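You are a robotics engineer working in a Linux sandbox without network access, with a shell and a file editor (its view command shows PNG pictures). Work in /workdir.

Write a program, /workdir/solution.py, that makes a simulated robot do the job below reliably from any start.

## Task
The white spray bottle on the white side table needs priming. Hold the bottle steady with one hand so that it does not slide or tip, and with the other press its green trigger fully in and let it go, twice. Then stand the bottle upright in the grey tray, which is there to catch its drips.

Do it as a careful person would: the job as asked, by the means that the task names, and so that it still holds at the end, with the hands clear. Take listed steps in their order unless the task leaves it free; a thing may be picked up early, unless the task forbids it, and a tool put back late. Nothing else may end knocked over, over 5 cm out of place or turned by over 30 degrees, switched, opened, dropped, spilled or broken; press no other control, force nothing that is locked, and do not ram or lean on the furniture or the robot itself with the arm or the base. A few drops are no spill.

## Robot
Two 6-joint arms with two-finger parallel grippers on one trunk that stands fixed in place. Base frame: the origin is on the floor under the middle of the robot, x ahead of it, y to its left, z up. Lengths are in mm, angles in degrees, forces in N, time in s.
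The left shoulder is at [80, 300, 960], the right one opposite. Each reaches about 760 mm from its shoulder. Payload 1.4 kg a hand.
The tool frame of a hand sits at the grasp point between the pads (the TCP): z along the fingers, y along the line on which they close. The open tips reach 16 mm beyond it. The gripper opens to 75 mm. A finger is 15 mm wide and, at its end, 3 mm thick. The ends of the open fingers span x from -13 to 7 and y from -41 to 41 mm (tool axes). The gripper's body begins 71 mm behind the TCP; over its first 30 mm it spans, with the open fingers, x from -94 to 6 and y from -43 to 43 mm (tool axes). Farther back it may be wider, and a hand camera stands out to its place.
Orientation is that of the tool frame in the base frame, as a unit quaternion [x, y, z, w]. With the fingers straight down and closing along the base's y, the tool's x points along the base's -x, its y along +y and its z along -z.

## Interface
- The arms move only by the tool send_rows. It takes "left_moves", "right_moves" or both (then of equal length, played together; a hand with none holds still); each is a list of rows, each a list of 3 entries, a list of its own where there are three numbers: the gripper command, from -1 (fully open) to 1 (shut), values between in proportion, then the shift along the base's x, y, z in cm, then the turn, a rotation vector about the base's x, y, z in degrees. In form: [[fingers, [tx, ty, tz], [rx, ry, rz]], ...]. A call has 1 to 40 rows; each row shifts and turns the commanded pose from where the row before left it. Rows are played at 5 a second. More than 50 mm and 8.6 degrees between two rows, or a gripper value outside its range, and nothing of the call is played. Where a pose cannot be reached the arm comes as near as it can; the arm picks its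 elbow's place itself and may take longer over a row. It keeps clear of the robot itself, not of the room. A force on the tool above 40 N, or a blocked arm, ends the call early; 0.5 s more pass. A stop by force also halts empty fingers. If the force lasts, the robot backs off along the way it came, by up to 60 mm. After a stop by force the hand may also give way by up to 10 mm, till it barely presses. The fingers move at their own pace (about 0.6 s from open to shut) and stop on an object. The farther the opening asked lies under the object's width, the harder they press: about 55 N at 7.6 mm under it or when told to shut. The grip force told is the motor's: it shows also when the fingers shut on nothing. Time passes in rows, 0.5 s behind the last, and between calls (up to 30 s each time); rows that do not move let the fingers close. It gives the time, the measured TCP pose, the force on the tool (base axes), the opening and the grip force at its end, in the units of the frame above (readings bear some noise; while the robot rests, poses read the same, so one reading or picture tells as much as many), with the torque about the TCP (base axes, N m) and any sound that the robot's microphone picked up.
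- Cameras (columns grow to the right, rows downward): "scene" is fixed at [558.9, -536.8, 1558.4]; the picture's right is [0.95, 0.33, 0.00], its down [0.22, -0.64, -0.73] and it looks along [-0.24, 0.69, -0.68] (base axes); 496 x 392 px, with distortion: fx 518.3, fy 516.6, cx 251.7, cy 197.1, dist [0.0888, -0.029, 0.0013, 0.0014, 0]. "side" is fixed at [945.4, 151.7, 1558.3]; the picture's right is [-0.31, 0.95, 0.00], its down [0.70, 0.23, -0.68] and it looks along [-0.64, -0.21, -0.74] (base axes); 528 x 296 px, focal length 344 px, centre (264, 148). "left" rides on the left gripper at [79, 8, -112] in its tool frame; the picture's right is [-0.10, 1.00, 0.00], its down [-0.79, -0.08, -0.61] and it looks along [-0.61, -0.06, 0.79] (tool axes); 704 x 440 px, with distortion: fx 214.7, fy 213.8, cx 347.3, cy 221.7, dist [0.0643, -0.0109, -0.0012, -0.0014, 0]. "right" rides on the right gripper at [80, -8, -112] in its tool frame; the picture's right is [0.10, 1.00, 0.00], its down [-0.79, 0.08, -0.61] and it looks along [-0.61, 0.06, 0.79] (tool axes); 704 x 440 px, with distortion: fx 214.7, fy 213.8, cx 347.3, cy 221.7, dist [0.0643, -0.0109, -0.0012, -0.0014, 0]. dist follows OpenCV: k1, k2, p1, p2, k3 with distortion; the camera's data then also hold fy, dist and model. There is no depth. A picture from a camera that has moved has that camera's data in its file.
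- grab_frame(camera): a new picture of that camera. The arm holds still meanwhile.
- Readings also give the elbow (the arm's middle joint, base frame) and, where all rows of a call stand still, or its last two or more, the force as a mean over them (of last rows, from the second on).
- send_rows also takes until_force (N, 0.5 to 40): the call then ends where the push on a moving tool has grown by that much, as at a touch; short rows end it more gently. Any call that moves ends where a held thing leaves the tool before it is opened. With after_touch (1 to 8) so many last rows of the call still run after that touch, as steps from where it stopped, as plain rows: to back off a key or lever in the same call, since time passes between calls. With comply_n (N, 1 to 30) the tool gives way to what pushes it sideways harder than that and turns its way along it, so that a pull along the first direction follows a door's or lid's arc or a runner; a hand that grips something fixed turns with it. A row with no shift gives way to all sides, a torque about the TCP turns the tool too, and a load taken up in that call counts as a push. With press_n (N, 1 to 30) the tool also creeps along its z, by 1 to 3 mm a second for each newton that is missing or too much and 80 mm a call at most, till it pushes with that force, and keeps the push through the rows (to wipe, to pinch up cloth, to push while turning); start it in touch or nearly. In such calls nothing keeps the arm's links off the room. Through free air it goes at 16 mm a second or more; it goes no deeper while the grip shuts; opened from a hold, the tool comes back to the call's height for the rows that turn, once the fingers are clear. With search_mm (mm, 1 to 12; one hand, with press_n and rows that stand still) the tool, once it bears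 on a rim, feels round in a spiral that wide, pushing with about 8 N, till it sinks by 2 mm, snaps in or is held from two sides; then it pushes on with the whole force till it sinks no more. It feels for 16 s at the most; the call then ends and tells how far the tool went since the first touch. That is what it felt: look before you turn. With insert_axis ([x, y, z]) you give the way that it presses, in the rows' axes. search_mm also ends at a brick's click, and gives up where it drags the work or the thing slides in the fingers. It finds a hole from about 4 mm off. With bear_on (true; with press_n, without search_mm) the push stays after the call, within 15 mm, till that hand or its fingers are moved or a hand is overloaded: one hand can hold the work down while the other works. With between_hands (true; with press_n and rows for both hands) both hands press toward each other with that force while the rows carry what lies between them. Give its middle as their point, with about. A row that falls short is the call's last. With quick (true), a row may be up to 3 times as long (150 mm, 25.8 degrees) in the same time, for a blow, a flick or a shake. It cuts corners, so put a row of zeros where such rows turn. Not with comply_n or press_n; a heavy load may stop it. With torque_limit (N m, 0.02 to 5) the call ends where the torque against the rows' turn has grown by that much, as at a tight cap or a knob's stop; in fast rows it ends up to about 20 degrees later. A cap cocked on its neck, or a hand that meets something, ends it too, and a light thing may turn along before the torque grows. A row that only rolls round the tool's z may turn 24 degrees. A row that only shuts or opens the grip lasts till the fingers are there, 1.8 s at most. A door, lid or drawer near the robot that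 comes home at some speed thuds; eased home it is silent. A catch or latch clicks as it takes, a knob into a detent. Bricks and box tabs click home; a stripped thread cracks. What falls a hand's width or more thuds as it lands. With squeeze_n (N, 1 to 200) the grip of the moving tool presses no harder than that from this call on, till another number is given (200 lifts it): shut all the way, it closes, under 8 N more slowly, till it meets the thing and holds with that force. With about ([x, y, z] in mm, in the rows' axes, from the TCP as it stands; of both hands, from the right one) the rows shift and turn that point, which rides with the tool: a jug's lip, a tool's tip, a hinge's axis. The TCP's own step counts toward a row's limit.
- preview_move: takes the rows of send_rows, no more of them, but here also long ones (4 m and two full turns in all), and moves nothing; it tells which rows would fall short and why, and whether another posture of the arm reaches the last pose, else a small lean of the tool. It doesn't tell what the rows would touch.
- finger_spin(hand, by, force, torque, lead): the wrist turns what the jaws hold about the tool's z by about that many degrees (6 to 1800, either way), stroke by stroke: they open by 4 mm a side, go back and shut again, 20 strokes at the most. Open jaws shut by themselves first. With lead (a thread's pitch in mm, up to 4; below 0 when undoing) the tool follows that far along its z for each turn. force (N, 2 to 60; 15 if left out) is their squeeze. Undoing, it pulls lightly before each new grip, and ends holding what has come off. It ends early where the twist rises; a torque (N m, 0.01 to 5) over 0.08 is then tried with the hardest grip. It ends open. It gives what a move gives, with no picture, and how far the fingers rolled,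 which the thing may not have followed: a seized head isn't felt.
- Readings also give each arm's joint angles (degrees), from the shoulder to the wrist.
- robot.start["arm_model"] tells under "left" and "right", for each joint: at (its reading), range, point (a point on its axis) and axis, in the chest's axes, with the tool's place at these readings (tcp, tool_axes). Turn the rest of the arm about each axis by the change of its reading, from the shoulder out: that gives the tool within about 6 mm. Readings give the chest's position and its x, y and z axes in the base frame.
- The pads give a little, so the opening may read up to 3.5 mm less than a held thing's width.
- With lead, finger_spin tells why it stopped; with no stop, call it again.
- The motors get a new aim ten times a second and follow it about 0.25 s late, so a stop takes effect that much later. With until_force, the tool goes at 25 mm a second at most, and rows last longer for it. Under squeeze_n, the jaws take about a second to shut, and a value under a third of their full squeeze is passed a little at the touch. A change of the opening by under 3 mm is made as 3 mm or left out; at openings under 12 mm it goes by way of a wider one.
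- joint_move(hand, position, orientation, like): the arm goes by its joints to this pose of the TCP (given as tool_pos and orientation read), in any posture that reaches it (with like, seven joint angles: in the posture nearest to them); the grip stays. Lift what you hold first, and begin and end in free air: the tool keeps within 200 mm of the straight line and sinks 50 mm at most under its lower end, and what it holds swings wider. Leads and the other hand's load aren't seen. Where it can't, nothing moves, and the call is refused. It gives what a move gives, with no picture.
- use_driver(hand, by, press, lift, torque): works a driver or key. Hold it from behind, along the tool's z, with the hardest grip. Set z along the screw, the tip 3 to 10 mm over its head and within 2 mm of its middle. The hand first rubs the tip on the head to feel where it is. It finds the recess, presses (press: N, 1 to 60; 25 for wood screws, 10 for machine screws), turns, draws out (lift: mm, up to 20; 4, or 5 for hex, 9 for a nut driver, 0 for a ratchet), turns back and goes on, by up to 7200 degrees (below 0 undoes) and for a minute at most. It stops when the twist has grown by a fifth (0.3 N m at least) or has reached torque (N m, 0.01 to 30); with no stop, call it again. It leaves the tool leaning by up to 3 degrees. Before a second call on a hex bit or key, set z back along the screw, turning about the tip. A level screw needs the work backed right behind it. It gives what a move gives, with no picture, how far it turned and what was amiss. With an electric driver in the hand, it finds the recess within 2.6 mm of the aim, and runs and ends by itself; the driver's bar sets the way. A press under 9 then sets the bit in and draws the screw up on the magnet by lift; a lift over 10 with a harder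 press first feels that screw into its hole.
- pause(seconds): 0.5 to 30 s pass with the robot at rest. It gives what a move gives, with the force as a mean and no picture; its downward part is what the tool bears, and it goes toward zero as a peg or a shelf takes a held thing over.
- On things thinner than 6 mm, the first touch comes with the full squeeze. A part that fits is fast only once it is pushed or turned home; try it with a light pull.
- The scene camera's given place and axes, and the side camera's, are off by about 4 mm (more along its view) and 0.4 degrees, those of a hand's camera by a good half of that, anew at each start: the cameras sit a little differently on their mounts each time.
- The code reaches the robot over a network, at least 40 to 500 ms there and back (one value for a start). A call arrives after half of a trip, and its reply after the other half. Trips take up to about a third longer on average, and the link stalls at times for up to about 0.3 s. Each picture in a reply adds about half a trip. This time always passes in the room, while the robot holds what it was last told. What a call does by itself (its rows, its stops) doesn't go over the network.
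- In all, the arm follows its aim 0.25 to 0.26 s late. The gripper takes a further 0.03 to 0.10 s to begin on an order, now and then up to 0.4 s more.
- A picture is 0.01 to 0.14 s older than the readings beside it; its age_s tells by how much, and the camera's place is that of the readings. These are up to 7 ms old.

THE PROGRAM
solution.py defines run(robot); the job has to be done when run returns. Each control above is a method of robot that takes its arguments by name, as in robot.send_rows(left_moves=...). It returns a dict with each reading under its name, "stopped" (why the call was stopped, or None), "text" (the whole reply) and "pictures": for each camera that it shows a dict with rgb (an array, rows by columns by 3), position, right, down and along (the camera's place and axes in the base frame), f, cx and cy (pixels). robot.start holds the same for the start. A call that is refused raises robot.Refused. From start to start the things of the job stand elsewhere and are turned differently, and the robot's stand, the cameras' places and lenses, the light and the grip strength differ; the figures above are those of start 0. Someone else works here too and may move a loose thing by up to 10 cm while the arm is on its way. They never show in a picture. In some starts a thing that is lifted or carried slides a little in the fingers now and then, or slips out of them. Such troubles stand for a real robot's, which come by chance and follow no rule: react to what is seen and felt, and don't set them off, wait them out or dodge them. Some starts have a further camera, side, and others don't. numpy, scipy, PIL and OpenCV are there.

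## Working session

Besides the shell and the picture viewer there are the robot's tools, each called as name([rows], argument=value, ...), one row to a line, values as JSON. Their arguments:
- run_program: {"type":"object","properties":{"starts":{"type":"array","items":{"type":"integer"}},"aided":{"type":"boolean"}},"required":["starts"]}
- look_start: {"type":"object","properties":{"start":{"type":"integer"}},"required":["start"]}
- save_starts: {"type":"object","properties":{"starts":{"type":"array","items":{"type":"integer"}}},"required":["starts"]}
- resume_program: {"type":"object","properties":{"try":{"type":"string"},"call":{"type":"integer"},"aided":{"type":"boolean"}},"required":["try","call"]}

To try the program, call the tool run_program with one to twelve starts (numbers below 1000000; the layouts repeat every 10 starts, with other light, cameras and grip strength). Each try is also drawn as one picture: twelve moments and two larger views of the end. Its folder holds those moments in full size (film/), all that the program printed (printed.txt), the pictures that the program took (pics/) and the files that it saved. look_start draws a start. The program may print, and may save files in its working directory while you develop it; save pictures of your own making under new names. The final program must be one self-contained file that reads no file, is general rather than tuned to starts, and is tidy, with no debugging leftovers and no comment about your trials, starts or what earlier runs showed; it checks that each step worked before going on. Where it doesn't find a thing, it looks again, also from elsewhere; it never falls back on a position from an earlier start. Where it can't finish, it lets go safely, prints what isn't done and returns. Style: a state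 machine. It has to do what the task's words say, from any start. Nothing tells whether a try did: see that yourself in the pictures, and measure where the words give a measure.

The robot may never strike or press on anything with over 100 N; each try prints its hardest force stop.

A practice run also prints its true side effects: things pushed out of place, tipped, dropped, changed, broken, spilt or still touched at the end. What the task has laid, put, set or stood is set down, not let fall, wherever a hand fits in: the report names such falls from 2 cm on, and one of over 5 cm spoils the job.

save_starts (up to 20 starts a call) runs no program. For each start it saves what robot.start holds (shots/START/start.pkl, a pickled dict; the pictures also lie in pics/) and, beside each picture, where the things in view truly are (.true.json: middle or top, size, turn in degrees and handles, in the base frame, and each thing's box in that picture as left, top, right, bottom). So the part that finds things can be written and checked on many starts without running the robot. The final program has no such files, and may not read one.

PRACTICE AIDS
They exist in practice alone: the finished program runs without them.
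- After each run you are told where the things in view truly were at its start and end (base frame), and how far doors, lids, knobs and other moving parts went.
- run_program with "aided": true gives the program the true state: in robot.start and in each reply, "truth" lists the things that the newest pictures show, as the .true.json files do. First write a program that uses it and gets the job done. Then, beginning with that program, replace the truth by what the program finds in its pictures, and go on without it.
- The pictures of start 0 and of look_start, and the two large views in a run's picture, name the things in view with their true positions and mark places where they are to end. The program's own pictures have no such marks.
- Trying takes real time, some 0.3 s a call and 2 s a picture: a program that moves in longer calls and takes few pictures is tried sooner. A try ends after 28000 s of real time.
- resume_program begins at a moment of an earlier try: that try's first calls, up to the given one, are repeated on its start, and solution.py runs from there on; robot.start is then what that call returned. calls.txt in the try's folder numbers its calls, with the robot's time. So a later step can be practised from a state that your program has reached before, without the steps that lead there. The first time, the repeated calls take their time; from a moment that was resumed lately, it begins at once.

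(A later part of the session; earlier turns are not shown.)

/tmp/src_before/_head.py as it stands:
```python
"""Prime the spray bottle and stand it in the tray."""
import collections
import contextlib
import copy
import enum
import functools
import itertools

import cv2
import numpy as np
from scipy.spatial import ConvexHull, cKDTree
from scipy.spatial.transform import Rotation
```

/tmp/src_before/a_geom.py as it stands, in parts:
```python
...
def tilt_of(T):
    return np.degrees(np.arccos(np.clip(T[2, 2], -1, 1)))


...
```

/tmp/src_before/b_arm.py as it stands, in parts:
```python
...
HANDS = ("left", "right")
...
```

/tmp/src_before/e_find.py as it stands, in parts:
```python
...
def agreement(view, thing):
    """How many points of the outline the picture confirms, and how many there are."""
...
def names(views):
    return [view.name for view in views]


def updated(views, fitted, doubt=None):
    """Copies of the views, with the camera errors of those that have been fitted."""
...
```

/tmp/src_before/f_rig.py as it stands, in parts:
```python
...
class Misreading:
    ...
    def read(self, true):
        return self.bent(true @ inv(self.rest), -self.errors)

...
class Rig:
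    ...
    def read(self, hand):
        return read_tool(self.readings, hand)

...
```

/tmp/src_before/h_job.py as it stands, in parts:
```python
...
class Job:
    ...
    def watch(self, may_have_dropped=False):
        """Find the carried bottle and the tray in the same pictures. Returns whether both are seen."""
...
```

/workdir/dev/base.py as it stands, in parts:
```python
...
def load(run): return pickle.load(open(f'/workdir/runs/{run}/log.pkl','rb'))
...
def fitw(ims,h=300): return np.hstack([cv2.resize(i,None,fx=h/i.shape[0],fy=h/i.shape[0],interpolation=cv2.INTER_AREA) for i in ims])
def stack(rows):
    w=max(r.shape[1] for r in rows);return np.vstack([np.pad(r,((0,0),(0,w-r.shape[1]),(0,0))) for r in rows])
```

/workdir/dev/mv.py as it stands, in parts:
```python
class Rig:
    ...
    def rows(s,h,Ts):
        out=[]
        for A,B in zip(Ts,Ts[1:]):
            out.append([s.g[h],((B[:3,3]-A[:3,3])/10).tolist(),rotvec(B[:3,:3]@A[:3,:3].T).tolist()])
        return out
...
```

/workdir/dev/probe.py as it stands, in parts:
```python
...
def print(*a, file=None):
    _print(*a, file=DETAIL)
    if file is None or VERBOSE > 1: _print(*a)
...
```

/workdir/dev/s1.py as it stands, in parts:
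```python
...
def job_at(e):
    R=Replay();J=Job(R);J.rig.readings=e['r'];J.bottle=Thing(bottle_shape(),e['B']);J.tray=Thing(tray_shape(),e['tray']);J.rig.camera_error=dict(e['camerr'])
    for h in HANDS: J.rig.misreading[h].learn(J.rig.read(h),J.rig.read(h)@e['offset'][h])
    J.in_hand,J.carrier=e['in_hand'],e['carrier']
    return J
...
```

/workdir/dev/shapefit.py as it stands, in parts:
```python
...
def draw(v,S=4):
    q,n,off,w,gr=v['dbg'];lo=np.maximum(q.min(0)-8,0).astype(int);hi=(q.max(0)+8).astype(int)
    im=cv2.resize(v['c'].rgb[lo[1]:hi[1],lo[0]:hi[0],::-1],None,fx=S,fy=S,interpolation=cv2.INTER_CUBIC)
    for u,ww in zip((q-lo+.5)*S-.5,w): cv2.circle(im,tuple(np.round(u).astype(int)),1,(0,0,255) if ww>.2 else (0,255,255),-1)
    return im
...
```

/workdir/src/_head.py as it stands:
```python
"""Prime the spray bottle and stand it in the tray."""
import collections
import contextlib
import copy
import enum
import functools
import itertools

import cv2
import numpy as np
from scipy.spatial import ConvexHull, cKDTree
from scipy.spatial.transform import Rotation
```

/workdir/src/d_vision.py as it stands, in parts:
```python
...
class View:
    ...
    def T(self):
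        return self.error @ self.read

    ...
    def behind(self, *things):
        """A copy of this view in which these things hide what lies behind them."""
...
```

```bash
cd /workdir; cut -c1-260 runs/029_start50/detail.txt | grep -v '  bring' | head -90
```

```text
#8 11s survey B [ 418.1 -116.7  819.8] 28 t0.0
#8 plan right az0/p30/w23 az-110/p-0/w30
   tray [578.8 102.6] 130 stamp [622. 240. 820.]
#12 21s   sight r dq [-0.1  0.8 -0.1  2.2 -1.4 -0.8] [-6.8 -3.7  0.9] B [ 417.9 -116.6  819.8] 29 t0.0
#15 25s   close r dq [-0.2  0.7 -0.   2.3 -1.8 -1. ] B [ 417.9 -116.6  819.8] 29 t0.0 | r [  1.   -0.2 -71.6] [-0.3 -0.1  0.2] w66.0 f0.1
#18 28s   close r dq [-0.5  0.6 -0.   2.3 -2.2 -1.2] B [ 417.9 -116.6  819.8] 29 t0.0 | r [  2.1  -1.8 -40.2] [-0.1  0.  -0.1] w66.0 f0.1
#21 32s   close r dq [-0.5  0.3  0.   2.  -2.7 -1.5] B [ 417.9 -116.6  819.8] 29 t0.0 | r [-0.4  0.2 -1. ] [-0.1 -0.7 -0.4] w66.0 f0.0
#22 35s hold B [ 417.9 -116.6  819.8] 29 t0.0 | r [-1.6  0.3 -1.1] [-0.2 -0.8 -0.5] w23.9 f54.8
#26 43s   sight l dq [ 0.4  0.5  0.4  2.3 -1.4 -1.4] [ 1.7  1.  -1.1] B [ 418.  -117.1  819.9] 28 t0.0 | r [-1.6  0.8 -0.9] [-0.2 -0.8 -0.5] w23.9 f54.6
#31 50s   close l dq [ 0.5  0.5  0.1  3.5 -0.7 -0.7] B [ 418.  -117.1  819.9] 28 t0.0 | r [-1.6  0.7 -0.9] [-0.2 -0.9 -0.4] w23.9 f55.6 | l [ -0.8   4.  -72.6] [0.6 0.9 0.2] w75.0 f0.0
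#35 54s   close l dq [ 0.7  0.5  0.   3.7 -0.1 -0.8] B [ 418.  -117.1  819.9] 28 t0.0 | r [-1.6  0.7 -0.8] [-0.2 -0.9 -0.4] w23.9 f55.3 | l [  0.3   1.6 -38.9] [ 0.4  0.2 -0.1] w75.0 f0.1
#38 58s   close l dq [ 0.8  0.6 -0.   3.4  0.7 -0.8] B [ 418.  -117.1  819.9] 28 t0.0 | r [-1.6  0.8 -0.8] [-0.2 -0.9 -0.4] w23.9 f54.8 | l [-0.1  0.8  0.4] [ 0.9  0.1 -0. ] w75.0 f0.0
#38 58s reach_trigger B [ 418.  -117.1  819.9] 28 t0.0 | r [-1.6  0.8 -0.8] [-0.2 -0.9 -0.4] w23.9 f54.8 | l [-0.1  0.8  0.4] [ 0.9  0.1 -0. ] w75.0 f0.0
   angle 18.0
#43 64s press B [ 418.  -117.1  819.9] 28 t0.0 | r [-2.   2.2 -1.1] [-0.7 -0.8 -0.7] w23.8 f55.0 | l [ 3.7 -6.3  0.9] [ 0.2  0.6 -2.3] w47.6 f52.3
#51 73s   close l dq [ 0.6  0.7 -0.1  3.3  0.8 -0.8] B [ 418.  -117.1  819.9] 28 t0.0 | r [-1.8  1.8 -1.3] [-0.5 -0.9 -0.6] w23.8 f54.7 | l [-1.  -0.9  3.7] [ 0.6 -0.3  0.2] w74.6 f0.0
   angle 2.0
#52 73s let_go B [ 418.  -117.1  819.9] 28 t0.0 | r [-1.8  1.8 -1.3] [-0.5 -0.9 -0.6] w23.8 f54.7 | l [-1.  -0.9  3.7] [ 0.6 -0.3  0.2] w74.6 f0.0
   angle 18.0
#57 80s press B [ 418.  -117.1  819.9] 28 t0.0 | r [-1.8  2.3 -1.4] [-0.6 -0.8 -0.6] w23.8 f55.0 | l [ 2.5 -7.2  1.1] [ 0.5  0.6 -2. ] w47.4 f54.6
#59 82s   close l dq [ 0.8  0.9 -0.1  2.4  1.2 -1.5] B [ 418.  -117.1  819.9] 28 t0.0 | r [-1.5  1.7 -1.6] [-0.4 -0.8 -0.5] w23.8 f55.2 | l [-0.3  2.5 -0.9] [-0.8 -0.8 -0.7] w75.0 f0.1
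   angle 4.0
#64 87s   close l dq [ 0.8  0.9 -0.1  3.   1.4 -0.9] B [ 418.  -117.1  819.9] 28 t0.0 | r [-1.5  1.7 -1.6] [-0.4 -0.8 -0.5] w23.8 f55.0 | l [-1.1 -1.9 -0.4] [0.3 0.4 0.6] w75.0 f0.1
   angle 4.0
LET_GO: the trigger didn't come back
#66 90s recover B [ 418.  -117.1  819.9] 28 t0.0 | r [-1.5  1.7 -1.6] [-0.4 -0.8 -0.5] w23.8 f54.9 | l [-1.7 -1.8 -0.4] [0.3 0.3 0.7] w75.0 f0.1
#76 117s withdraw B [ 418.  -117.1  819.9] 28 t0.0
#80 117s survey B [ 416.3 -115.5  819.8] 28 t0.0
#80 plan right az0/p20/w30 (array([464.5, -49.9, 820. ]), -2)
   tray [576.8 103.1] 130 stamp [622. 232. 820.]
#84 129s   sight r dq [-0.2  0.7 -0.3  2.8 -2.1 -1.2] [-7.  -7.4  1.2] B [ 416.  -114.9  819.8] 28 t0.0
#86 133s   close r dq [-0.3  0.5 -0.3  3.  -2.3 -1.5] B [ 416.  -114.9  819.8] 28 t0.0 | r [  0.1  -0.4 -74.8] [ 0.3 -0.5 -0.6] w66.4 f0.1
#91 138s   close r dq [-0.3  0.6 -0.3  3.2 -2.2 -1.6] B [ 416.  -114.9  819.8] 28 t0.0 | r [ -1.8   1.  -39.1] [-0.1  0.3  0.1] w66.4 f0.1
#94 142s   close r dq [-0.5  0.5 -0.2  2.9 -2.4 -1.5] B [ 416.  -114.9  819.8] 28 t0.0 | r [-0.2 -0.5  0.5] [-0.2 -0.8  0.1] w66.4 f0.1
#96 148s pick B [ 415.8 -115.   819.8] 28 t0.0 | r [-0.5 -0.3  0.7] [-0.2 -0.8  0.1] w32.3 f55.2
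#102 154s lift B [ 416.7 -115.5  839.1] 28 t0.3 | r [-0.5 -0.3  0.7] [-0.2 -0.8  0.1] w32.3 f55.7
#106 154s   watch tray [585.9 103.9] 128 F[0.8, -0.5, -12.1] B [ 413.6 -115.9  839.1] 28 t0.4 | r [ 0.5 -0.4 -0.3] [-1.6 -0.2 -0.1] w32.3 f55.7
#106 154s take_aim B [ 413.6 -115.9  839.1] 28 t0.4 | r [ 0.5 -0.4 -0.3] [-1.6 -0.2 -0.1] w32.3 f55.7
#118 166s carry B [465.6 -49.4 839.3] -1 t0.4 | r [ 0.5 -0.4 -0.3] [-1.6 -0.2 -0.1] w32.3 f55.0
#122 166s   watch tray [586.8 103. ] 129 F[-3.7, -5.8, -12.1] B [468.3 -40.6 842.8] -1 t1.0 | r [ 4.8 -5.6 -1.8] [-1.1 -0.3 -1.1] w32.3 f55.0
#122 166s take_aim B [468.3 -40.6 842.8] -1 t1.0 | r [ 4.8 -5.6 -1.8] [-1.1 -0.3 -1.1] w32.3 f55.0
#136 179s   watch tray [585.1 101.9] 128 F[1.7, 2.5, 2.3] B [466.3 -46.4 825.9] -1 t0.8 | r [ 0.8 -0.7 -0.3] [-4.8  1.7 -0.6] w32.3 f55.5
#136 179s lower B [466.3 -46.4 825.9] -1 t0.8 | r [ 0.8 -0.7 -0.3] [-4.8  1.7 -0.6] w32.3 f55.5
#141 197s withdraw B [466.3 -46.4 825.9] -1 t0.8
#146 200s survey B [466.8 -46.9 820.4] -1 t0.0
#146 plan left az0/p10/w30 (array([576.9, 103. , 822.2]), -50)
   tray [576.9 103. ] 130 stamp [622. 232. 820.]
#151 214s   sight l dq [ 0.4  0.   0.5  2.6  1.7 -0.1] [0.5 4.3 0.9] B [466.6 -47.  820.4] -1 t0.1
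#155 220s   close l dq [0.7 0.4 0.3 2.3 2.  0.1] B [466.6 -47.  820.4] -1 t0.1 | l [  1.   -2.9 -69.2] [-0.1  0.4  0.1] w66.0 f0.2
#157 222s   close l dq [ 0.8  0.4  0.2  2.4  2.  -0. ] B [466.6 -47.  820.4] -1 t0.1 | l [ -0.1   0.9 -38.2] [-0.3  0.1 -0.1] w66.0 f0.1
#163 226s   close l dq [ 0.8  0.4  0.2  2.4  2.  -0. ] B [466.6 -47.  820.4] -1 t0.1 | l [ 0.1 -0.8  0. ] [-0.   0.  -0.1] w66.0 f0.1
#164 230s pick B [466.6 -47.  820.4] -1 t0.1 | l [-0.8 -0.6  1.2] [ 0.  -0.1 -0.2] w32.3 f55.2
#169 236s lift B [468.1 -47.6 839.3] -1 t0.2 | l [-0.8 -0.6  1.2] [ 0.  -0.1 -0.2] w32.3 f55.0
#173 236s   watch tray [575.3 103. ] 130 F[2.6, -2.4, -11.0] B [466.1 -48.6 834. ] -2 t0.4 | l [-6.1  2.2  0.5] [-0.6 -0.6 -0.8] w32.3 f55.0
#173 236s take_aim B [466.1 -48.6 834. ] -2 t0.4 | l [-6.1  2.2  0.5] [-0.6 -0.6 -0.8] w32.3 f55.0
#180 244s carry B [530.4 -20.6 861.5] -16 t0.2 | l [-6.1  2.2  0.5] [-0.6 -0.6 -0.8] w31.9 f55.0
#184 244s   watch tray [575.6 102.7] 130 F[0.2, -0.1, -12.9] B [528.  -21.6 858.9] -18 t0.6 | l [-9.   2.2  1.8] [-2.7 -0.6 -0.7] w31.9 f55.0
#184 244s take_aim B [528.  -21.6 858.9] -18 t0.6 | l [-9.   2.2  1.8] [-2.7 -0.6 -0.7] w31.9 f55.0
#187 250s carry B [529.5 -17.8 860.6] -19 t0.2 | l [-9.   2.2  1.8] [-2.7 -0.6 -0.7] w31.9 f54.9
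#191 250s   watch tray [575.7 102.5] 130 F[-0.6, 0.2, -11.7] B [529.9 -17.7 861.1] -19 t0.1 | l [-8.5  1.5  1.7] [-2.7 -0.6 -0.6] w31.9 f54.9
#191 250s take_aim B [529.9 -17.7 861.1] -19 t0.1 | l [-8.5  1.5  1.7] [-2.7 -0.6 -0.6] w31.9 f54.9
#199 258s   slid! B [569.6  38.7 859.5] -36 t0.3 | l [-8.5  1.5  1.7] [-2.7 -0.6 -0.6] w31.9 f55.1
#199 258s carry B [569.6  38.7 859.5] -36 t0.3 | l [-8.5  1.5  1.7] [-2.7 -0.6 -0.6] w31.9 f55.1
#203 258s   watch tray [575.7 102.5] 130 F[-1.9, -0.1, -11.2] B [568.3  40.4 858.8] -35 t1.3 | l [-9.  -2.   0.9] [-2.1 -1.4  0.3] w31.9 f55.1
#207 258s   watch tray [575.7 102.5] 130 F[-1.9, -0.1, -11.2] B [568.6  40.4 860.2] -35 t1.2 | l [-1.3 -0.6  2.7] [-3.6 -1.3 -1.2] w31.9 f55.1
AIM: the carried bottle or the tray isn't seen
#212 268s   watch tray [575.7 102.5] 130 F[0.9, -0.7, -9.9] B [569.   40.1 861. ] -35 t1.1 | l [0.8 0.7 1.5] [-3.6 -1.3 -1.1] w31.9 f54.7
#212 268s recover B [569.   40.1 861. ] -35 t1.1 | l [0.8 0.7 1.5] [-3.6 -1.3 -1.1] w31.9 f54.7
#214 275s lift B [572.4  42.5 859. ] -35 t0.2 | l [0.8 0.7 1.5] [-3.6 -1.3 -1.1] w31.9 f55.3
#218 275s   watch tray [575.7 102.5] 130 F[3.4, -1.4, -4.5] B [572.   42.6 859.3] -35 t0.3 | l [1.  0.8 1.2] [-3.7 -1.4 -1.2] w31.9 f55.3
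#222 275s   watch tray [575.7 102.5] 130 F[3.4, -1.4, -4.5] B [571.8  42.7 859.1] -35 t0.3 | l [0.8 0.7 1.2] [-4.5 -1.3 -1.2] w31.9 f55.3
#222 275s take_aim B [571.8  42.7 859.1] -35 t0.3 | l [0.8 0.7 1.2] [-4.5 -1.3 -1.2] w31.9 f55.3
#228 287s   slid! B [530.1  11.1 860.5] -33 t0.2 | l [0.8 0.7 1.2] [-4.5 -1.3 -1.2] w31.9 f54.9
#228 287s carry B [530.1  11.1 860.5] -33 t0.2 | l [0.8 0.7 1.2] [-4.5 -1.3 -1.2] w31.9 f54.9
#232 287s   watch tray [575.6 102.3] 130 F[6.0, -3.6, -7.7] B [530.5  12.6 859.6] -32 t0.2 | l [1.8 0.9 1. ] [-4.4 -1.2 -1.2] w31.9 f54.9
#232 287s take_aim B [530.5  12.6 859.6] -32 t0.2 | l [1.8 0.9 1. ] [-4.4 -1.2 -1.2] w31.9 f54.9
#239 295s carry B [498.6  -1.2 838.3] -31 t0.2 | l [1.8 0.9 1. ] [-4.4 -1.2 -1.2] w31.9 f55.5
#243 295s   watch tray [575.6 101.9] 130 F[-2.3, 2.0, -13.3] B [499.9  -2.1 838.2] -31 t0.1 | l [ 1.9  1.4 -0.2] [-4.8 -1.1 -1.4] w31.9 f55.5
#243 295s take_aim B [499.9  -2.1 838.2] -31 t0.1 | l [ 1.9  1.4 -0.2] [-4.8 -1.1 -1.4] w31.9 f55.5
#255 306s   watch tray [575.5 102. ] 130 F[-0.7, -0.6, 0.7] B [499.9  -2.5 820.3] -31 t0.2 | l [ 5.7  1.  -0.1] [-4.6 -0.7 -1.5] w31.9 f55.3
#255 306s lower B [499.9  -2.5 820.3] -31 t0.2 | l [ 5.7  1.  -0.1] [-4.6 -0.7 -1.5] w31.9 f55.3
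#260 324s withdraw B [499.9  -2.5 820.3] -31 t0.2
#264 324s survey B [498.6  -0.7 820. ] -31 t0.0
#264 plan left az0/p20/w30 (array([575.2, 103.2, 822.8]), -50)
   tray [575.2 103.2] 130 stamp [622. 232. 820.]
#268 335s   sight l dq [ 0.4  0.8 -0.2  3.7  0.2 -0.3] [-6.8  2.8  5.2] B [498.2  -1.  820. ] -31 t0.0
#273 342s   close l dq [ 0.5  0.7 -0.2  4.   0.5 -0.5] B [498.2  -1.  820. ] -31 t0.0 | l [  0.6  -0.  -75.1] [ 0.1  0.2 -0.2] w65.9 f0.0
#278 347s   close l dq [ 0.5  0.6 -0.2  4.2  0.6 -0.6] B [498.2  -1.  820. ] -31 t0.0 | l [ -1.   -1.7 -39.2] [0.2 0.  0. ] w65.9 f0.0
#281 351s   close l dq [ 0.4  0.5 -0.1  4.2  0.4 -0.4] B [498.2  -1.  820. ] -31 t0.0 | l [ 2.8  0.4 -1.3] [-0.1 -0.1  0.6] w65.9 f0.0
#287 362s pick B [498.2  -0.9 820. ] -31 t0.1 | l [ 4.6 -0.  -0. ] [-0.   0.8 -0.1] w32.1 f55.2
```

```bash
cd /workdir; cut -c1-230 runs/029_start53/detail.txt | tail -42; ls runs/029_start53; cat dev/t14.py; cat dev/t13.py; cat dev/base.py
```

```text
#195 223s take_aim B [606.4  28.7 859.8] 179 t1.5 | l [-12.1   5.9  -1.9] [ 0.  -1.5 -0.8] w32.6 f56.3
#197 226s   bring [614.9  30.6 861. ] B [614.1  32.2 860.5] 179 t0.4 | l [-12.1   5.9  -1.9] [ 0.  -1.5 -0.8] w32.6 f56.2
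#197 226s carry B [614.1  32.2 860.5] 179 t0.4 | l [-12.1   5.9  -1.9] [ 0.  -1.5 -0.8] w32.6 f56.2
#201 226s   watch tray [714.4 104.7] 148 F[-3.4, 2.6, -7.0] B [615.2  31.4 859.9] 178 t0.4 | l [-12.8   6.   -3.9] [-0.6 -1.8 -0.7] w32.6 f56.2
#201 226s take_aim B [615.2  31.4 859.9] 178 t0.4 | l [-12.8   6.   -3.9] [-0.6 -1.8 -0.7] w32.6 f56.2
#202 228s   bring [633.8  34.7 861. ] B [634.1  34.5 859.9] 174 t0.3 | l [-12.8   6.   -3.9] [-0.6 -1.8 -0.7] w32.6 f56.1
#204 230s   bring [651.   40.6 861. ] B [653.3  41.2 865.1] 171 t0.4 | l [-12.8   6.   -3.9] [-0.6 -1.8 -0.7] w32.6 f56.0
#206 231s   bring [666.4  48.  861. ] B [667.7  47.7 859.9] 167 t0.2 | l [-12.8   6.   -3.9] [-0.6 -1.8 -0.7] w32.6 f56.1
#208 232s   bring [681.   57.7 861. ] B [681.2  58.7 863. ] 163 t0.1 | l [-12.8   6.   -3.9] [-0.6 -1.8 -0.7] w32.6 f55.7
#210 233s   bring [694.2  70.  861. ] B [693.9  71.  860.8] 158 t0.2 | l [-12.8   6.   -3.9] [-0.6 -1.8 -0.7] w32.6 f56.2
#211 233s   slid! B [693.9  71.  860.8] 158 t0.2 | l [-12.8   6.   -3.9] [-0.6 -1.8 -0.7] w32.6 f56.2
#211 233s carry B [693.9  71.  860.8] 158 t0.2 | l [-12.8   6.   -3.9] [-0.6 -1.8 -0.7] w32.6 f56.2
#215 233s   watch tray [713.2 103.8] 149 F[-9.8, 3.7, -10.1] B [687.6  64.9 862.5] 160 t2.1 | l [-11.3   5.5  -1.2] [ 1.6 -2.1  1.6] w32.6 f56.2
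#215 233s take_aim B [687.6  64.9 862.5] 160 t2.1 | l [-11.3   5.5  -1.2] [ 1.6 -2.1  1.6] w32.6 f56.2
#216 235s   bring [703.1  84.5 861. ] B [701.9  85.3 859.8] 155 t0.3 | l [-11.3   5.5  -1.2] [ 1.6 -2.1  1.6] w32.6 f55.7
#218 237s   bring [711.3  99.4 861. ] B [711.2  99.9 860.9] 150 t0.0 | l [-11.3   5.5  -1.2] [ 1.6 -2.1  1.6] w32.6 f55.6
#221 238s   bring [713.  103.9 861. ] B [712.1 106.1 861.4] 148 t0.2 | l [-11.3   5.5  -1.2] [ 1.6 -2.1  1.6] w32.6 f56.3
#222 238s carry B [712.1 106.1 861.4] 148 t0.2 | l [-11.3   5.5  -1.2] [ 1.6 -2.1  1.6] w32.6 f56.3
#226 238s   watch tray [720.7 112.6] 148 F[-9.2, 1.7, -11.7] B [703.1  95.1 868. ] 151 t2.8 | l [-5.4 10.4 -0.8] [ 4.5 -2.7  4.2] w32.6 f56.3
#226 238s take_aim B [703.1  95.1 868. ] 151 t2.8 | l [-5.4 10.4 -0.8] [ 4.5 -2.7  4.2] w32.6 f56.3
#227 241s   bring [720.5 112.7 861. ] B [722.  114.4 860.8] 148 t0.3 | l [-5.4 10.4 -0.8] [ 4.5 -2.7  4.2] w32.6 f55.9
#228 241s carry B [722.  114.4 860.8] 148 t0.3 | l [-5.4 10.4 -0.8] [ 4.5 -2.7  4.2] w32.6 f55.9
#232 241s   watch tray [716.  106.7] 148 F[-19.7, 2.3, -10.1] B [732.7 121.2 860.1] 146 t3.4 | l [-6.2  8.9 -0.3] [ 2.4 -1.1  1.4] w32.6 f55.9
#236 246s   bring [715.8 106.8 861. ] B [715.4 107.5 858.9] 148 t0.2 | l [-6.2  8.9 -0.3] [ 2.4 -1.1  1.4] w32.6 f55.8
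#236 246s take_aim B [715.4 107.5 858.9] 148 t0.2 | l [-6.2  8.9 -0.3] [ 2.4 -1.1  1.4] w32.6 f55.8
#240 246s   watch tray [716.2 106.7] 148 F[9.4, -1.6, -6.8] B [709.1 104.7 857.7] 151 t2.2 | l [-7.8  8.6 -0.3] [ 5.5 -2.3  3. ] w32.6 f55.8
#244 250s   bring [716.  106.8 861. ] B [716.2 106.4 862.8] 148 t0.1 | l [-7.8  8.6 -0.3] [ 5.5 -2.3  3. ] w32.6 f56.1
#244 250s take_aim B [716.2 106.4 862.8] 148 t0.1 | l [-7.8  8.6 -0.3] [ 5.5 -2.3  3. ] w32.6 f56.1
#248 250s   watch tray [716.3 106.7] 148 F[-4.2, -0.2, -7.0] B [723.3 109.9 864. ] 144 t2.4 | l [-6.5  9.2 -1.3] [ 1.8 -1.4  0.9] w32.6 f56.1
#250 253s   bring [716.1 106.8 861. ] B [718.  107.4 859.7] 148 t0.3 | l [-6.5  9.2 -1.3] [ 1.8 -1.4  0.9] w32.6 f55.9
#250 253s take_aim B [718.  107.4 859.7] 148 t0.3 | l [-6.5  9.2 -1.3] [ 1.8 -1.4  0.9] w32.6 f55.9
#254 253s   watch tray [716.2 106.7] 148 F[13.1, -1.2, -7.7] B [708.6 100.7 858.5] 151 t2.8 | l [-8.4  9.2  0.4] [ 4.2 -2.3  3.8] w32.6 f55.9
#254 253s take_aim B [708.6 100.7 858.5] 151 t2.8 | l [-8.4  9.2  0.4] [ 4.2 -2.3  3.8] w32.6 f55.9
#258 258s   bring [716.2 106.7 849.4] B [717.4 104.7 851.5] 148 t0.5 | l [-8.4  9.2  0.4] [ 4.2 -2.3  3.8] w32.6 f56.2
#261 260s   bring [716.2 106.7 834.4] B [716.4 105.6 834.6] 148 t0.2 | l [-8.4  9.2  0.4] [ 4.2 -2.3  3.8] w32.6 f55.8
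#264 263s   bring [716.2 106.7 819.4] B [717.4 106.4 821. ] 149 t0.4 | l [-8.4  9.2  0.4] [ 4.2 -2.3  3.8] w32.6 f56.0
#272 266s   watch tray [716.8 105.6] 148 F[1.2, -0.1, 1.1] B [720.7 105.6 824.4] 149 t1.7 | l [-1.1 11.3  0.5] [ 4.  -0.9  2.4] w32.6 f56.5
#272 266s lower B [720.7 105.6 824.4] 149 t1.7 | l [-1.1 11.3  0.5] [ 4.  -0.9  2.4] w32.6 f56.5
#277 280s withdraw B [720.7 105.6 824.4] 149 t1.7
#281 280s survey B [730.1 115.1 820.3] 146 t0.0
Done: the bottle is primed and stands in the tray.
cpu 26 pictures 122 setbacks 0
calls.txt
detail.txt
film
film.png
hops.pkl
log.pkl
pics
printed.txt
solution.py
exec(open('/workdir/dev/s1.py').read().split("if __name__")[0])
L=load(sys.argv[1]);n=int(sys.argv[2]);G=[e for e in L if e['n']>=n][:4];e=G[0]
if G[1]['cam']!='side': G=G[:3]
J=job_at(e);J.rig.robot.g={x['cam']:x for x in G};J.rig.fixed_cameras=[c for c in J.rig.robot.g if c not in HANDS]
_lock=lock_on
def lock_on(v,t,s):
    for sp in s:
        c,r=_lock(v,t,[sp]);print('  lock',v.name,'tray' if t.shape is tray_shape() else 'bottle',sp,c,round(merit(c,t.shape),1),departure(r.error,v.error,t.T[:3,3]))
    return _lock(v,t,s)
_loc=locate
def locate(views,t,s):
    T=t.T;k=_loc(views,t,s);print('locate',names(k),T[:3,3],'->',t.T[:3,3],round(tilt_of(t.T),1));return k
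print('true',[true_bottle(x['truth'])[:3,3] for x in G if x['truth'] and any(t['name']=='spray bottle' for t in x['truth'])][:1])
print(J.watch(),J.bottle.T[:3,3],J.tray.T[:3,3])
"""t13.py run n : a failed sight"""
exec(open('/workdir/dev/base.py').read())
L=load(sys.argv[1]);n=int(sys.argv[2]);G=[e for e in L if e['n']>=n][:3];ims=[]
for e in G:
    v=logged_view(e,apply(e['B'],COLLAR));b=Thing(bottle_shape(),e['B']);c,t=lock_on(v,b,[0,40]);print(e['cam'],c,departure(t.error,v.error,v.pivot))
    ims+=[draw(v,[b],S=2,pad=50),draw(t,[b],S=2,pad=50)]
cv2.imwrite('pics/t13.png',fitw(ims,500))
import sys,json,pickle,time,glob,os; sys.path.insert(0,'/workdir')
from mont import mont
for _f in ['/workdir/src/_head.py']+sorted(glob.glob('/workdir/src/[a-z]_*.py')): exec(compile(open(_f).read(),_f,'exec'))
np.set_printoptions(precision=1,suppress=True,linewidth=190)
def thing(tr,n,key='centre'): return [t for t in tr if t['name']==n and key in t][0]
def true_bottle(tr):
    b=thing(tr,'spray bottle');R=rz(b['yaw']+180)
    return pose(R,np.array(b['centre'])+R@[-2.3,0,-135])
def true_tray(tr):
    b=thing(tr,'housing tray');return pose(rz(b['yaw']),np.array(b['centre'])-[0,0,14])
def start_truth(i): return sum([json.load(open(f))['things'] for f in glob.glob(f'/workdir/shots/{i}/pics/*.true.json')],[])
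def draw(view,things,S=3,flip=True,pad=12,full=False):
    os_=[Outline(view.behind(*things[:i]),t) for i,t in enumerate(things)];os_=[o for o in os_ if len(o)]
    q=np.concatenate([o.uv for o in os_]) if os_ and not full else np.array([[0,0],view.size])
    lo=np.maximum(q.min(0)-pad,0).astype(int);hi=(q.max(0)+pad).astype(int)
    im=view.image[lo[1]:hi[1],lo[0]:hi[0],::-1].astype(np.uint8).copy()
    h=view.hidden[lo[1]:hi[1],lo[0]:hi[0]];im[(h>0)&(cv2.erode(h,np.ones((3,3),np.uint8))==0)]=(255,80,0)
    im=cv2.resize(im,None,fx=S,fy=S,interpolation=cv2.INTER_CUBIC)
    for o in os_:
        off,w=o.find(2.5)
        for u,ok in zip((o.uv-lo+.5)*S-.5,(abs(off)<1.3)&(w>.2)): cv2.circle(im,tuple(np.round(u).astype(int)),max(1,S//2),(0,0,255) if ok else (0,255,255),-1)
    return im[::-1,::-1].copy() if flip and view.name in HANDS else im
def tools(r): return {h:read_tool(r,h) for h in HANDS}

def load(run): return pickle.load(open(f'/workdir/runs/{run}/log.pkl','rb'))
def logged_view(e,point=None,learnt=True):
    p=dict(e['pic']);p['rgb']=cv2.imdecode(p['jpg'],1);v=View(e['cam'],p,e['r'])
    T={h:read_tool(e['r'],h)@(e['offset'][h] if learnt else np.eye(4)) for h in HANDS}
    if v.name in HANDS: v.error=T[v.name]@inv(v.tool)
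    elif learnt and v.name in e['camerr']: v.error,v.doubt=e['camerr'][v.name],FITTED_DOUBT
    v.hide_robot(np.array([560,0,TABLE_TOP]) if point is None else point,T);return v
def groups(L):
    G=[]
    for e in L:
        if G and e['n']==G[-1][-1]['n']+1 and e['cam'] not in [x['cam'] for x in G[-1]]: G[-1].append(e)
        else: G.append([e])
    return G
def fitw(ims,h=300): return np.hstack([cv2.resize(i,None,fx=h/i.shape[0],fy=h/i.shape[0],interpolation=cv2.INTER_AREA) for i in ims])
def stack(rows):
    w=max(r.shape[1] for r in rows);return np.vstack([np.pad(r,((0,0),(0,w-r.shape[1]),(0,0))) for r in rows])
```

```bash
cd /workdir; cat > dev/t15.py <<'E'
"""t15.py run n... : pictures of a watch with the fitted outlines"""
exec(open('/workdir/dev/s1.py').read().split("if __name__")[0])
L=load(sys.argv[1]);rows=[]
for n in map(int,sys.argv[2:]):
    G=[e for e in L if e['n']>=n][:4];e=G[0]
    if G[1]['cam']!='side': G=G[:3]
    J=job_at(e);J.rig.robot.g={x['cam']:x for x in G};J.rig.fixed_cameras=[c for c in J.rig.robot.g if c not in HANDS]
    V=[]
    _look=J.rig.look
    def look(c,p):
        v=_look(c,p);V[:]=v;return v
    J.rig.look=look
    K=[]
    _learn=J.rig.learn
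    def learn(v): K[:]=v;_learn(v)
    J.rig.learn=learn
    print(n,J.watch(),J.bottle.T[:3,3],round(tilt_of(J.bottle.T),1),J.tray.T[:3,3],names(K))
    for v in K: print('    ',v.name,agreement(v,J.bottle),agreement(v.behind(J.bottle),J.tray))
    rows.append(fitw([draw(v,[J.bottle,J.tray],S=3,pad=25) for v in updated(V,K)],420))
cv2.imwrite('pics/t15.png',stack(rows))
E
cat dev/s1.py | head -30; python dev/t15.py 029_start53 245 251 269; python - <<'E'
import pickle,numpy as np
np.set_printoptions(precision=1,suppress=True,linewidth=200)
H=pickle.load(open('/workdir/runs/029_start53/hops.pkl','rb'))
for h in H:
    if h['n']>=215: print(h['n'],h['st'],'c',h['c'],'want',h['want'],'q',h['q'])
E
```

```text
"""replay of all logged approaches"""
exec(open('/workdir/dev/base.py').read())
class Replay:
    Refused=KeyError
    def __init__(s): s.start=dict(pictures={})
    def grab_frame(s,camera):
        e=s.g[camera];p=dict(e['pic']);p['rgb']=cv2.imdecode(p['jpg'],1);return dict(pictures={camera:p})
def job_at(e):
    R=Replay();J=Job(R);J.rig.readings=e['r'];J.bottle=Thing(bottle_shape(),e['B']);J.tray=Thing(tray_shape(),e['tray']);J.rig.camera_error=dict(e['camerr'])
    for h in HANDS: J.rig.misreading[h].learn(J.rig.read(h),J.rig.read(h)@e['offset'][h])
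    J.in_hand,J.carrier=e['in_hand'],e['carrier']
    return J
if __name__=='__main__':
  _lock=lock_on;C=[]
  def lock_on(v,t,s):
    r=_lock(v,t,s)
    if v.name in HANDS: C.append(r[0])
    return r
  allsh=[];jumps=[];fails=0
  for run in sys.argv[1:]:
    line=None
    for g in groups(load(run)):
        e=g[0];h=e['cam']
        if e['state'] not in('hold','reach_trigger','pick') or h not in HANDS: continue
        if len(g)>1 or line is None:
            if line: print(line)
            J=job_at(e);line=f"{run[2:3]}/{run[9:]} {e['state'][:4]}#{e['n']}".ljust(15)
        J.rig.readings=e['r'];J.rig.robot.g={x['cam']:x for x in g};T=inv(J.bottle.T)@J.rig.tool(h);C.clear()
        J.rig.fixed_cameras=[x['cam'] for x in g[1:]]
        try: (J.sight if len(g)>1 else J.close_up)(h);ok=' '
245 True [723.3 109.9 864. ] 2.4 [716.3 106.7 819.4] ['scene', 'side', 'right']
     scene [3.  6.9] [15. 16.]
     side [ 9.5 18.3] [16. 16.]
     right [26.8 32.4] [29. 30.]
251 True [708.6 100.7 858.5] 2.8 [716.2 106.7 819.4] ['scene', 'side', 'right']
     scene [4. 7.] [10. 11.]
     side [ 6.  16.8] [14. 14.]
     right [30.  33.2] [28. 29.]
269 True [720.7 105.6 824.4] 1.7 [716.8 105.6 819.3] ['scene', 'side', 'right']
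     scene [2.2 6.8] [16. 19.]
     side [10.5 16.2] [ 6. 10.]
     right [29.2 33. ] [28. 29.]
216 carry c [-15.3  36.4  72.1 -36.   10.9   4.3] want [-15.5  39.1  75.7 -25.8  10.5   4. ] q [-15.5  39.   75.8 -25.6  10.4   4.2]
218 carry c [-11.8  38.6  68.5 -34.6  19.6   3.2] want [-12.   41.2  72.1 -24.4  19.2   3.7] q [-11.9  41.2  72.2 -24.6  19.2   3.7]
220 carry c [-10.8  39.2  67.4 -34.1  22.    3.3] want [-11.   41.8  71.  -24.   21.6   3.6] q [-11.3  41.8  71.1 -24.1  21.3   3.6]
221 carry c [-10.6  38.3  67.5 -34.   22.3   3.6] want [-11.   41.8  71.  -24.   21.6   3.6] q [-10.7  41.8  70.8 -23.5  22.2   3.5]
227 carry c [ -8.3  42.5  63.7 -35.1  28.1   6. ] want [ -8.5  45.2  67.2 -24.2  27.7   5.7] q [ -8.3  45.3  67.2 -24.7  27.8   5.5]
233 take_aim c [ -9.2  40.1  65.5 -33.6  26.    5. ] want [ -8.9  44.6  67.8 -23.8  26.4   4.9] q [ -8.9  45.2  68.  -24.4  26.2   4.9]
234 take_aim c [ -9.7  39.2  65.3 -32.2  24.9   4.3] want [ -9.4  44.   68.1 -22.9  25.    4.3] q [ -9.5  44.2  67.9 -22.5  25.2   4.4]
235 take_aim c [-10.2  38.5  66.  -31.5  23.5   3.5] want [-10.   43.5  68.4 -22.   23.7   3.7] q [-10.1  43.6  68.  -22.   23.5   3.9]
236 take_aim c [ -9.9  39.   66.2 -31.7  24.1   3.5] want [-10.   43.5  68.4 -22.   23.7   3.7] q [ -9.9  43.7  68.3 -21.8  23.9   3.9]
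241 take_aim c [ -9.3  40.8  64.5 -33.2  26.3   4.5] want [ -9.6  44.   68.  -22.6  25.9   4.3] q [ -9.6  43.8  68.3 -22.4  25.8   4.3]
242 take_aim c [ -8.9  41.4  63.7 -34.   28.5   5. ] want [ -9.1  44.4  67.5 -23.4  27.9   4.7] q [ -9.1  44.1  67.3 -23.3  27.9   4.5]
243 take_aim c [ -9.1  41.6  64.5 -33.3  28.3   5. ] want [ -9.1  44.4  67.5 -23.4  27.9   4.7] q [ -9.2  44.3  67.3 -23.2  28.3   4.7]
244 take_aim c [ -9.   41.3  64.7 -33.6  27.6   4.8] want [ -9.1  44.4  67.5 -23.4  27.9   4.7] q [ -9.1  44.4  67.3 -23.2  28.1   4.7]
249 take_aim c [ -9.8  39.2  65.8 -32.9  25.    3.7] want [ -9.6  43.7  68.3 -23.   25.4   3.9] q [ -9.6  44.2  67.8 -22.7  25.4   3.9]
250 take_aim c [-10.3  38.4  66.8 -32.9  22.5   2.9] want [-10.1  43.1  69.2 -22.7  22.8   3.1] q [-10.1  43.6  68.7 -22.7  22.9   3.4]
255 lower c [ -9.8  40.8  67.3 -35.1  24.5   4.6] want [ -9.9  44.   69.4 -24.3  24.2   4.5] q [ -9.9  43.8  69.6 -24.1  24.2   4.2]
256 lower c [ -9.7  41.4  67.8 -36.9  25.8   6.3] want [ -9.7  44.5  70.  -25.8  25.5   5.6] q [ -9.8  44.1  69.8 -25.5  25.4   5.7]
257 lower c [ -9.7  41.6  67.7 -37.1  25.9   5.9] want [ -9.7  44.5  70.  -25.8  25.5   5.6] q [ -9.8  44.1  70.  -25.7  25.4   5.7]
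258 lower c [ -9.7  41.8  67.5 -37.1  26.1   5.9] want [ -9.7  44.5  70.  -25.8  25.5   5.6] q [ -9.8  44.5  70.  -26.2  25.8   5.7]
259 lower c [ -9.8  41.9  68.5 -38.1  25.7   5.9] want [ -9.8  44.7  70.6 -27.   25.7   5.6] q [ -9.8  44.8  70.3 -27.   25.7   5.7]
260 lower c [ -9.7  42.2  69.4 -38.9  25.7   5.9] want [ -9.7  45.   71.4 -27.9  25.6   5.6] q [ -9.8  44.9  71.6 -27.9  25.7   5.6]
261 lower c [ -9.7  42.5  70.  -39.8  25.5   5.9] want [ -9.7  45.3  72.  -28.7  25.5   5.6] q [ -9.8  45.4  71.9 -28.8  25.7   5.7]
262 lower c [ -9.8  42.8  70.6 -40.7  25.6   5.9] want [ -9.8  45.7  72.6 -29.7  25.6   5.6] q [ -9.8  45.6  72.5 -29.7  25.7   5.7]
263 lower c [ -9.7  43.2  71.2 -41.5  25.6   5.9] want [ -9.7  46.   73.2 -30.6  25.6   5.6] q [ -9.7  46.1  73.2 -30.7  25.7   5.7]
264 lower c [ -9.7  43.   71.9 -42.4  24.9   5.9] want [ -9.7  46.3  73.8 -31.4  25.5   5.6] q [ -9.8  46.1  74.1 -31.8  25.1   5.5]
265 lower c [ -9.7  43.8  72.4 -39.7  24.9   5.8] want [ -9.8  46.2  74.  -31.9  25.    5.5] q [ -9.9  46.1  74.1 -31.8  25.    5.6]
266 lower c [ -9.7  44.6  73.  -37.1  24.9   5.7] want [ -9.8  46.2  74.  -31.9  25.    5.5] q [ -9.9  46.2  74.1 -31.8  25.    5.5]
267 lower c [ -9.8  45.4  73.5 -34.5  25.    5.6] want [ -9.8  46.2  74.  -31.9  25.    5.5] q [ -9.8  46.2  74.2 -31.7  25.1   5.5]
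268 lower c [ -9.8  46.2  74.  -31.9  25.    5.5] want [ -9.8  46.2  74.  -31.9  25.    5.5] q [ -9.8  46.3  74.2 -31.6  25.1   5.4]
```

View /workdir/pics/t15.png

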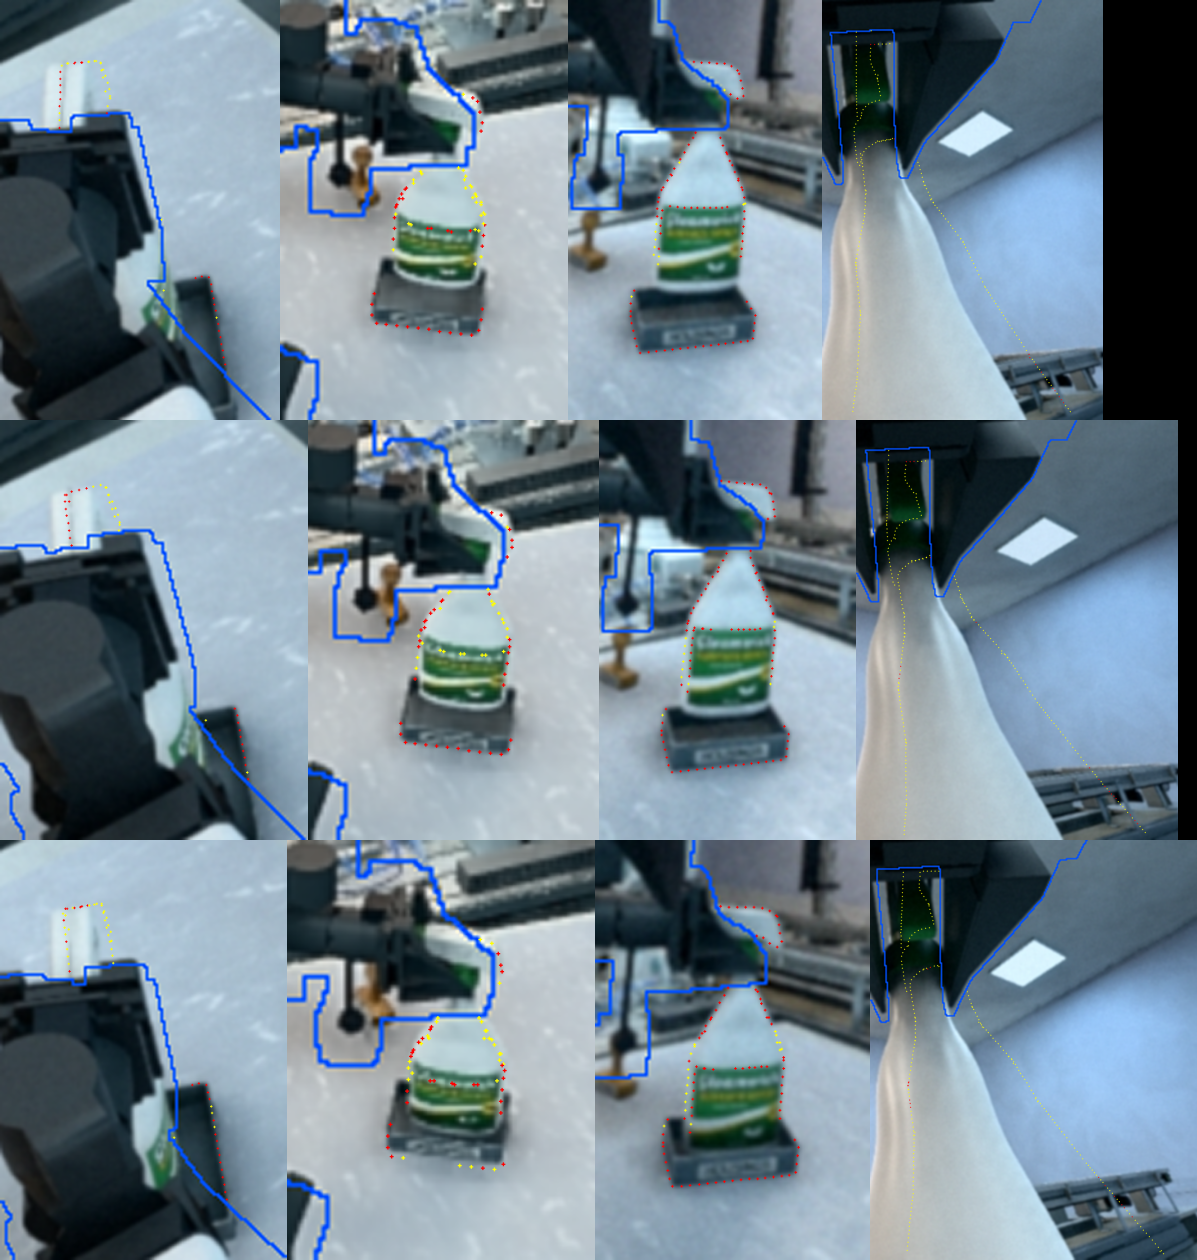

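```bash
cd /workdir; ls -la runs/*/log.pkl | awk '{print $5, $9}' | tail -70; cat dev/s5.py dev/s5.sh
```

```text
34970998 runs/003_start2/log.pkl
6642419 runs/004_start0/log.pkl
4778846 runs/004_start1/log.pkl
6642169 runs/004_start15/log.pkl
6642291 runs/004_start18/log.pkl
6642025 runs/004_start19/log.pkl
6641593 runs/004_start3/log.pkl
6642417 runs/004_start4/log.pkl
6641305 runs/004_start6/log.pkl
4778976 runs/004_start7/log.pkl
21447836 runs/006_start0/log.pkl
20515156 runs/007_start0/log.pkl
28949848 runs/009_start0/log.pkl
27595033 runs/009_start2/log.pkl
26106012 runs/015_start0/log.pkl
30672860 runs/015_start2/log.pkl
34596562 runs/015_start3/log.pkl
912427 runs/016_start0/log.pkl
2974503 runs/017_start0/log.pkl
32474227 runs/018_start1/log.pkl
35304161 runs/019_start4/log.pkl
23929652 runs/019_start5/log.pkl
40809369 runs/019_start9/log.pkl
1373097 runs/020_start1/log.pkl
5 runs/021_start7/log.pkl
5 runs/022_start7/log.pkl
25729956 runs/023_start2/log.pkl
39880603 runs/023_start3/log.pkl
28113907 runs/024_start22/log.pkl
39646924 runs/024_start23/log.pkl
34019063 runs/024_start24/log.pkl
22033026 runs/024_start25/log.pkl
34619720 runs/024_start28/log.pkl
27413909 runs/024_start29/log.pkl
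36030881 runs/025_start30/log.pkl
21080251 runs/025_start32/log.pkl
35573139 runs/025_start34/log.pkl
29861826 runs/025_start35/log.pkl
31842846 runs/025_start37/log.pkl
32009040 runs/025_start38/log.pkl
31005674 runs/025_start39/log.pkl
39138358 runs/026_start40/log.pkl
32973811 runs/026_start42/log.pkl
40656186 runs/026_start43/log.pkl
28920596 runs/026_start44/log.pkl
24481841 runs/026_start45/log.pkl
39271487 runs/026_start47/log.pkl
36426117 runs/026_start49/log.pkl
5 runs/027_start42/log.pkl
6389934 runs/028_start42/log.pkl
60780202 runs/029_start50/log.pkl
50888532 runs/029_start51/log.pkl
23037817 runs/029_start52/log.pkl
48174194 runs/029_start53/log.pkl
24570075 runs/029_start54/log.pkl
24587890 runs/029_start55/log.pkl
47217301 runs/029_start56/log.pkl
33271686 runs/029_start57/log.pkl
35021495 runs/029_start58/log.pkl
29186462 runs/029_start59/log.pkl
"""sequential replay of surveys and watches; error of the bottle's base relative to the tray"""
exec(open('/workdir/dev/s1.py').read().split("if __name__")[0])
if os.path.exists(os.environ.get('PATCH','-')): exec(open(os.environ['PATCH']).read())
noside=int(os.environ.get('NOSIDE',0))
def tb(g,name='spray bottle'):
    for x in g:
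        if x['truth'] and any(t['name']==name and 'centre' in t for t in x['truth']): return x['truth']
ALL=[]
for run in sys.argv[1:]:
    L=load(run);out=run[1:3]+'/'+run[9:];tray=None;cam={};Tt=true_tray(start_truth(int(run[9:])%10));errs=[];i=0
    while i<len(L):
        e=L[i];g=[e]
        if e['cam']!='scene' or e['state'] not in('survey','take_aim','lower','recover'): i+=1;continue
        while i+len(g)<len(L) and L[i+len(g)]['n']==g[-1]['n']+1 and L[i+len(g)]['cam'] not in [x['cam'] for x in g]: g.append(L[i+len(g)])
        i+=len(g);tr=tb(g)
        if noside: g=[x for x in g if x['cam']!='side']
        R=Replay();J=Job(R);J.rig.readings=e['r'];J.rig.camera_error=cam;J.tray=tray;R.g={x['cam']:x for x in g}
        J.rig.fixed_cameras=[c for c in R.g if c not in HANDS]
        for h in HANDS: J.rig.misreading[h].learn(J.rig.read(h),J.rig.read(h)@e['offset'][h])
        if e['state']=='survey':
            ok=J.find_things(J.rig.look(list(R.g),np.array([560,0,TABLE_TOP])))
        else:
            J.in_hand,J.carrier=e['in_hand'],e['carrier'];J.bottle=Thing(bottle_shape(),e['B']);ok=J.watch(e['state']=='recover')
        tray=J.tray
        if not ok: out+=' '+e['state'][0]+'!';continue
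        if tr:
            if tb(g,'housing tray'): Tt=true_tray(tb(g,'housing tray'))
            Bt=true_bottle(tr);near=norm((Bt-Tt)[:2,3])<40
            d=apply(J.bottle.T,[2.3,0,135])-thing(tr,'spray bottle')['centre']-(tray.T-Tt)[:3,3]
            d=d@Tt[:3,:3]
            if near: out+=f' {e["state"][0]}({d[0]:.0f},{d[1]:.0f},{d[2]:.0f})';errs.append((e['state']!='survey',*d))
        elif norm((J.bottle.T-tray.T)[:2,3])<40: out+=f' {e["state"][0]}[{(inv(tray.T)@J.bottle.T)[:2,3]}]'
    print(out,flush=True);ALL+=errs
if ALL:
  A=np.array(ALL);W=A[A[:,0]==1][:,1:];print('watch rms',np.sqrt((W**2).mean(0)),'max',abs(W).max(0),'n',len(W))
#!/bin/bash
cd /workdir
python dev/s5.py 023_start2 023_start3 024_start22 024_start23 024_start24 024_start25 024_start28 024_start29 026_start43 > /tmp/a1 2>&1 &
python dev/s5.py 025_start30 025_start32 025_start34 025_start35 025_start37 025_start38 025_start39 026_start45 026_start49 > /tmp/a2 2>&1 ; wait; cat /tmp/a1 /tmp/a2
```

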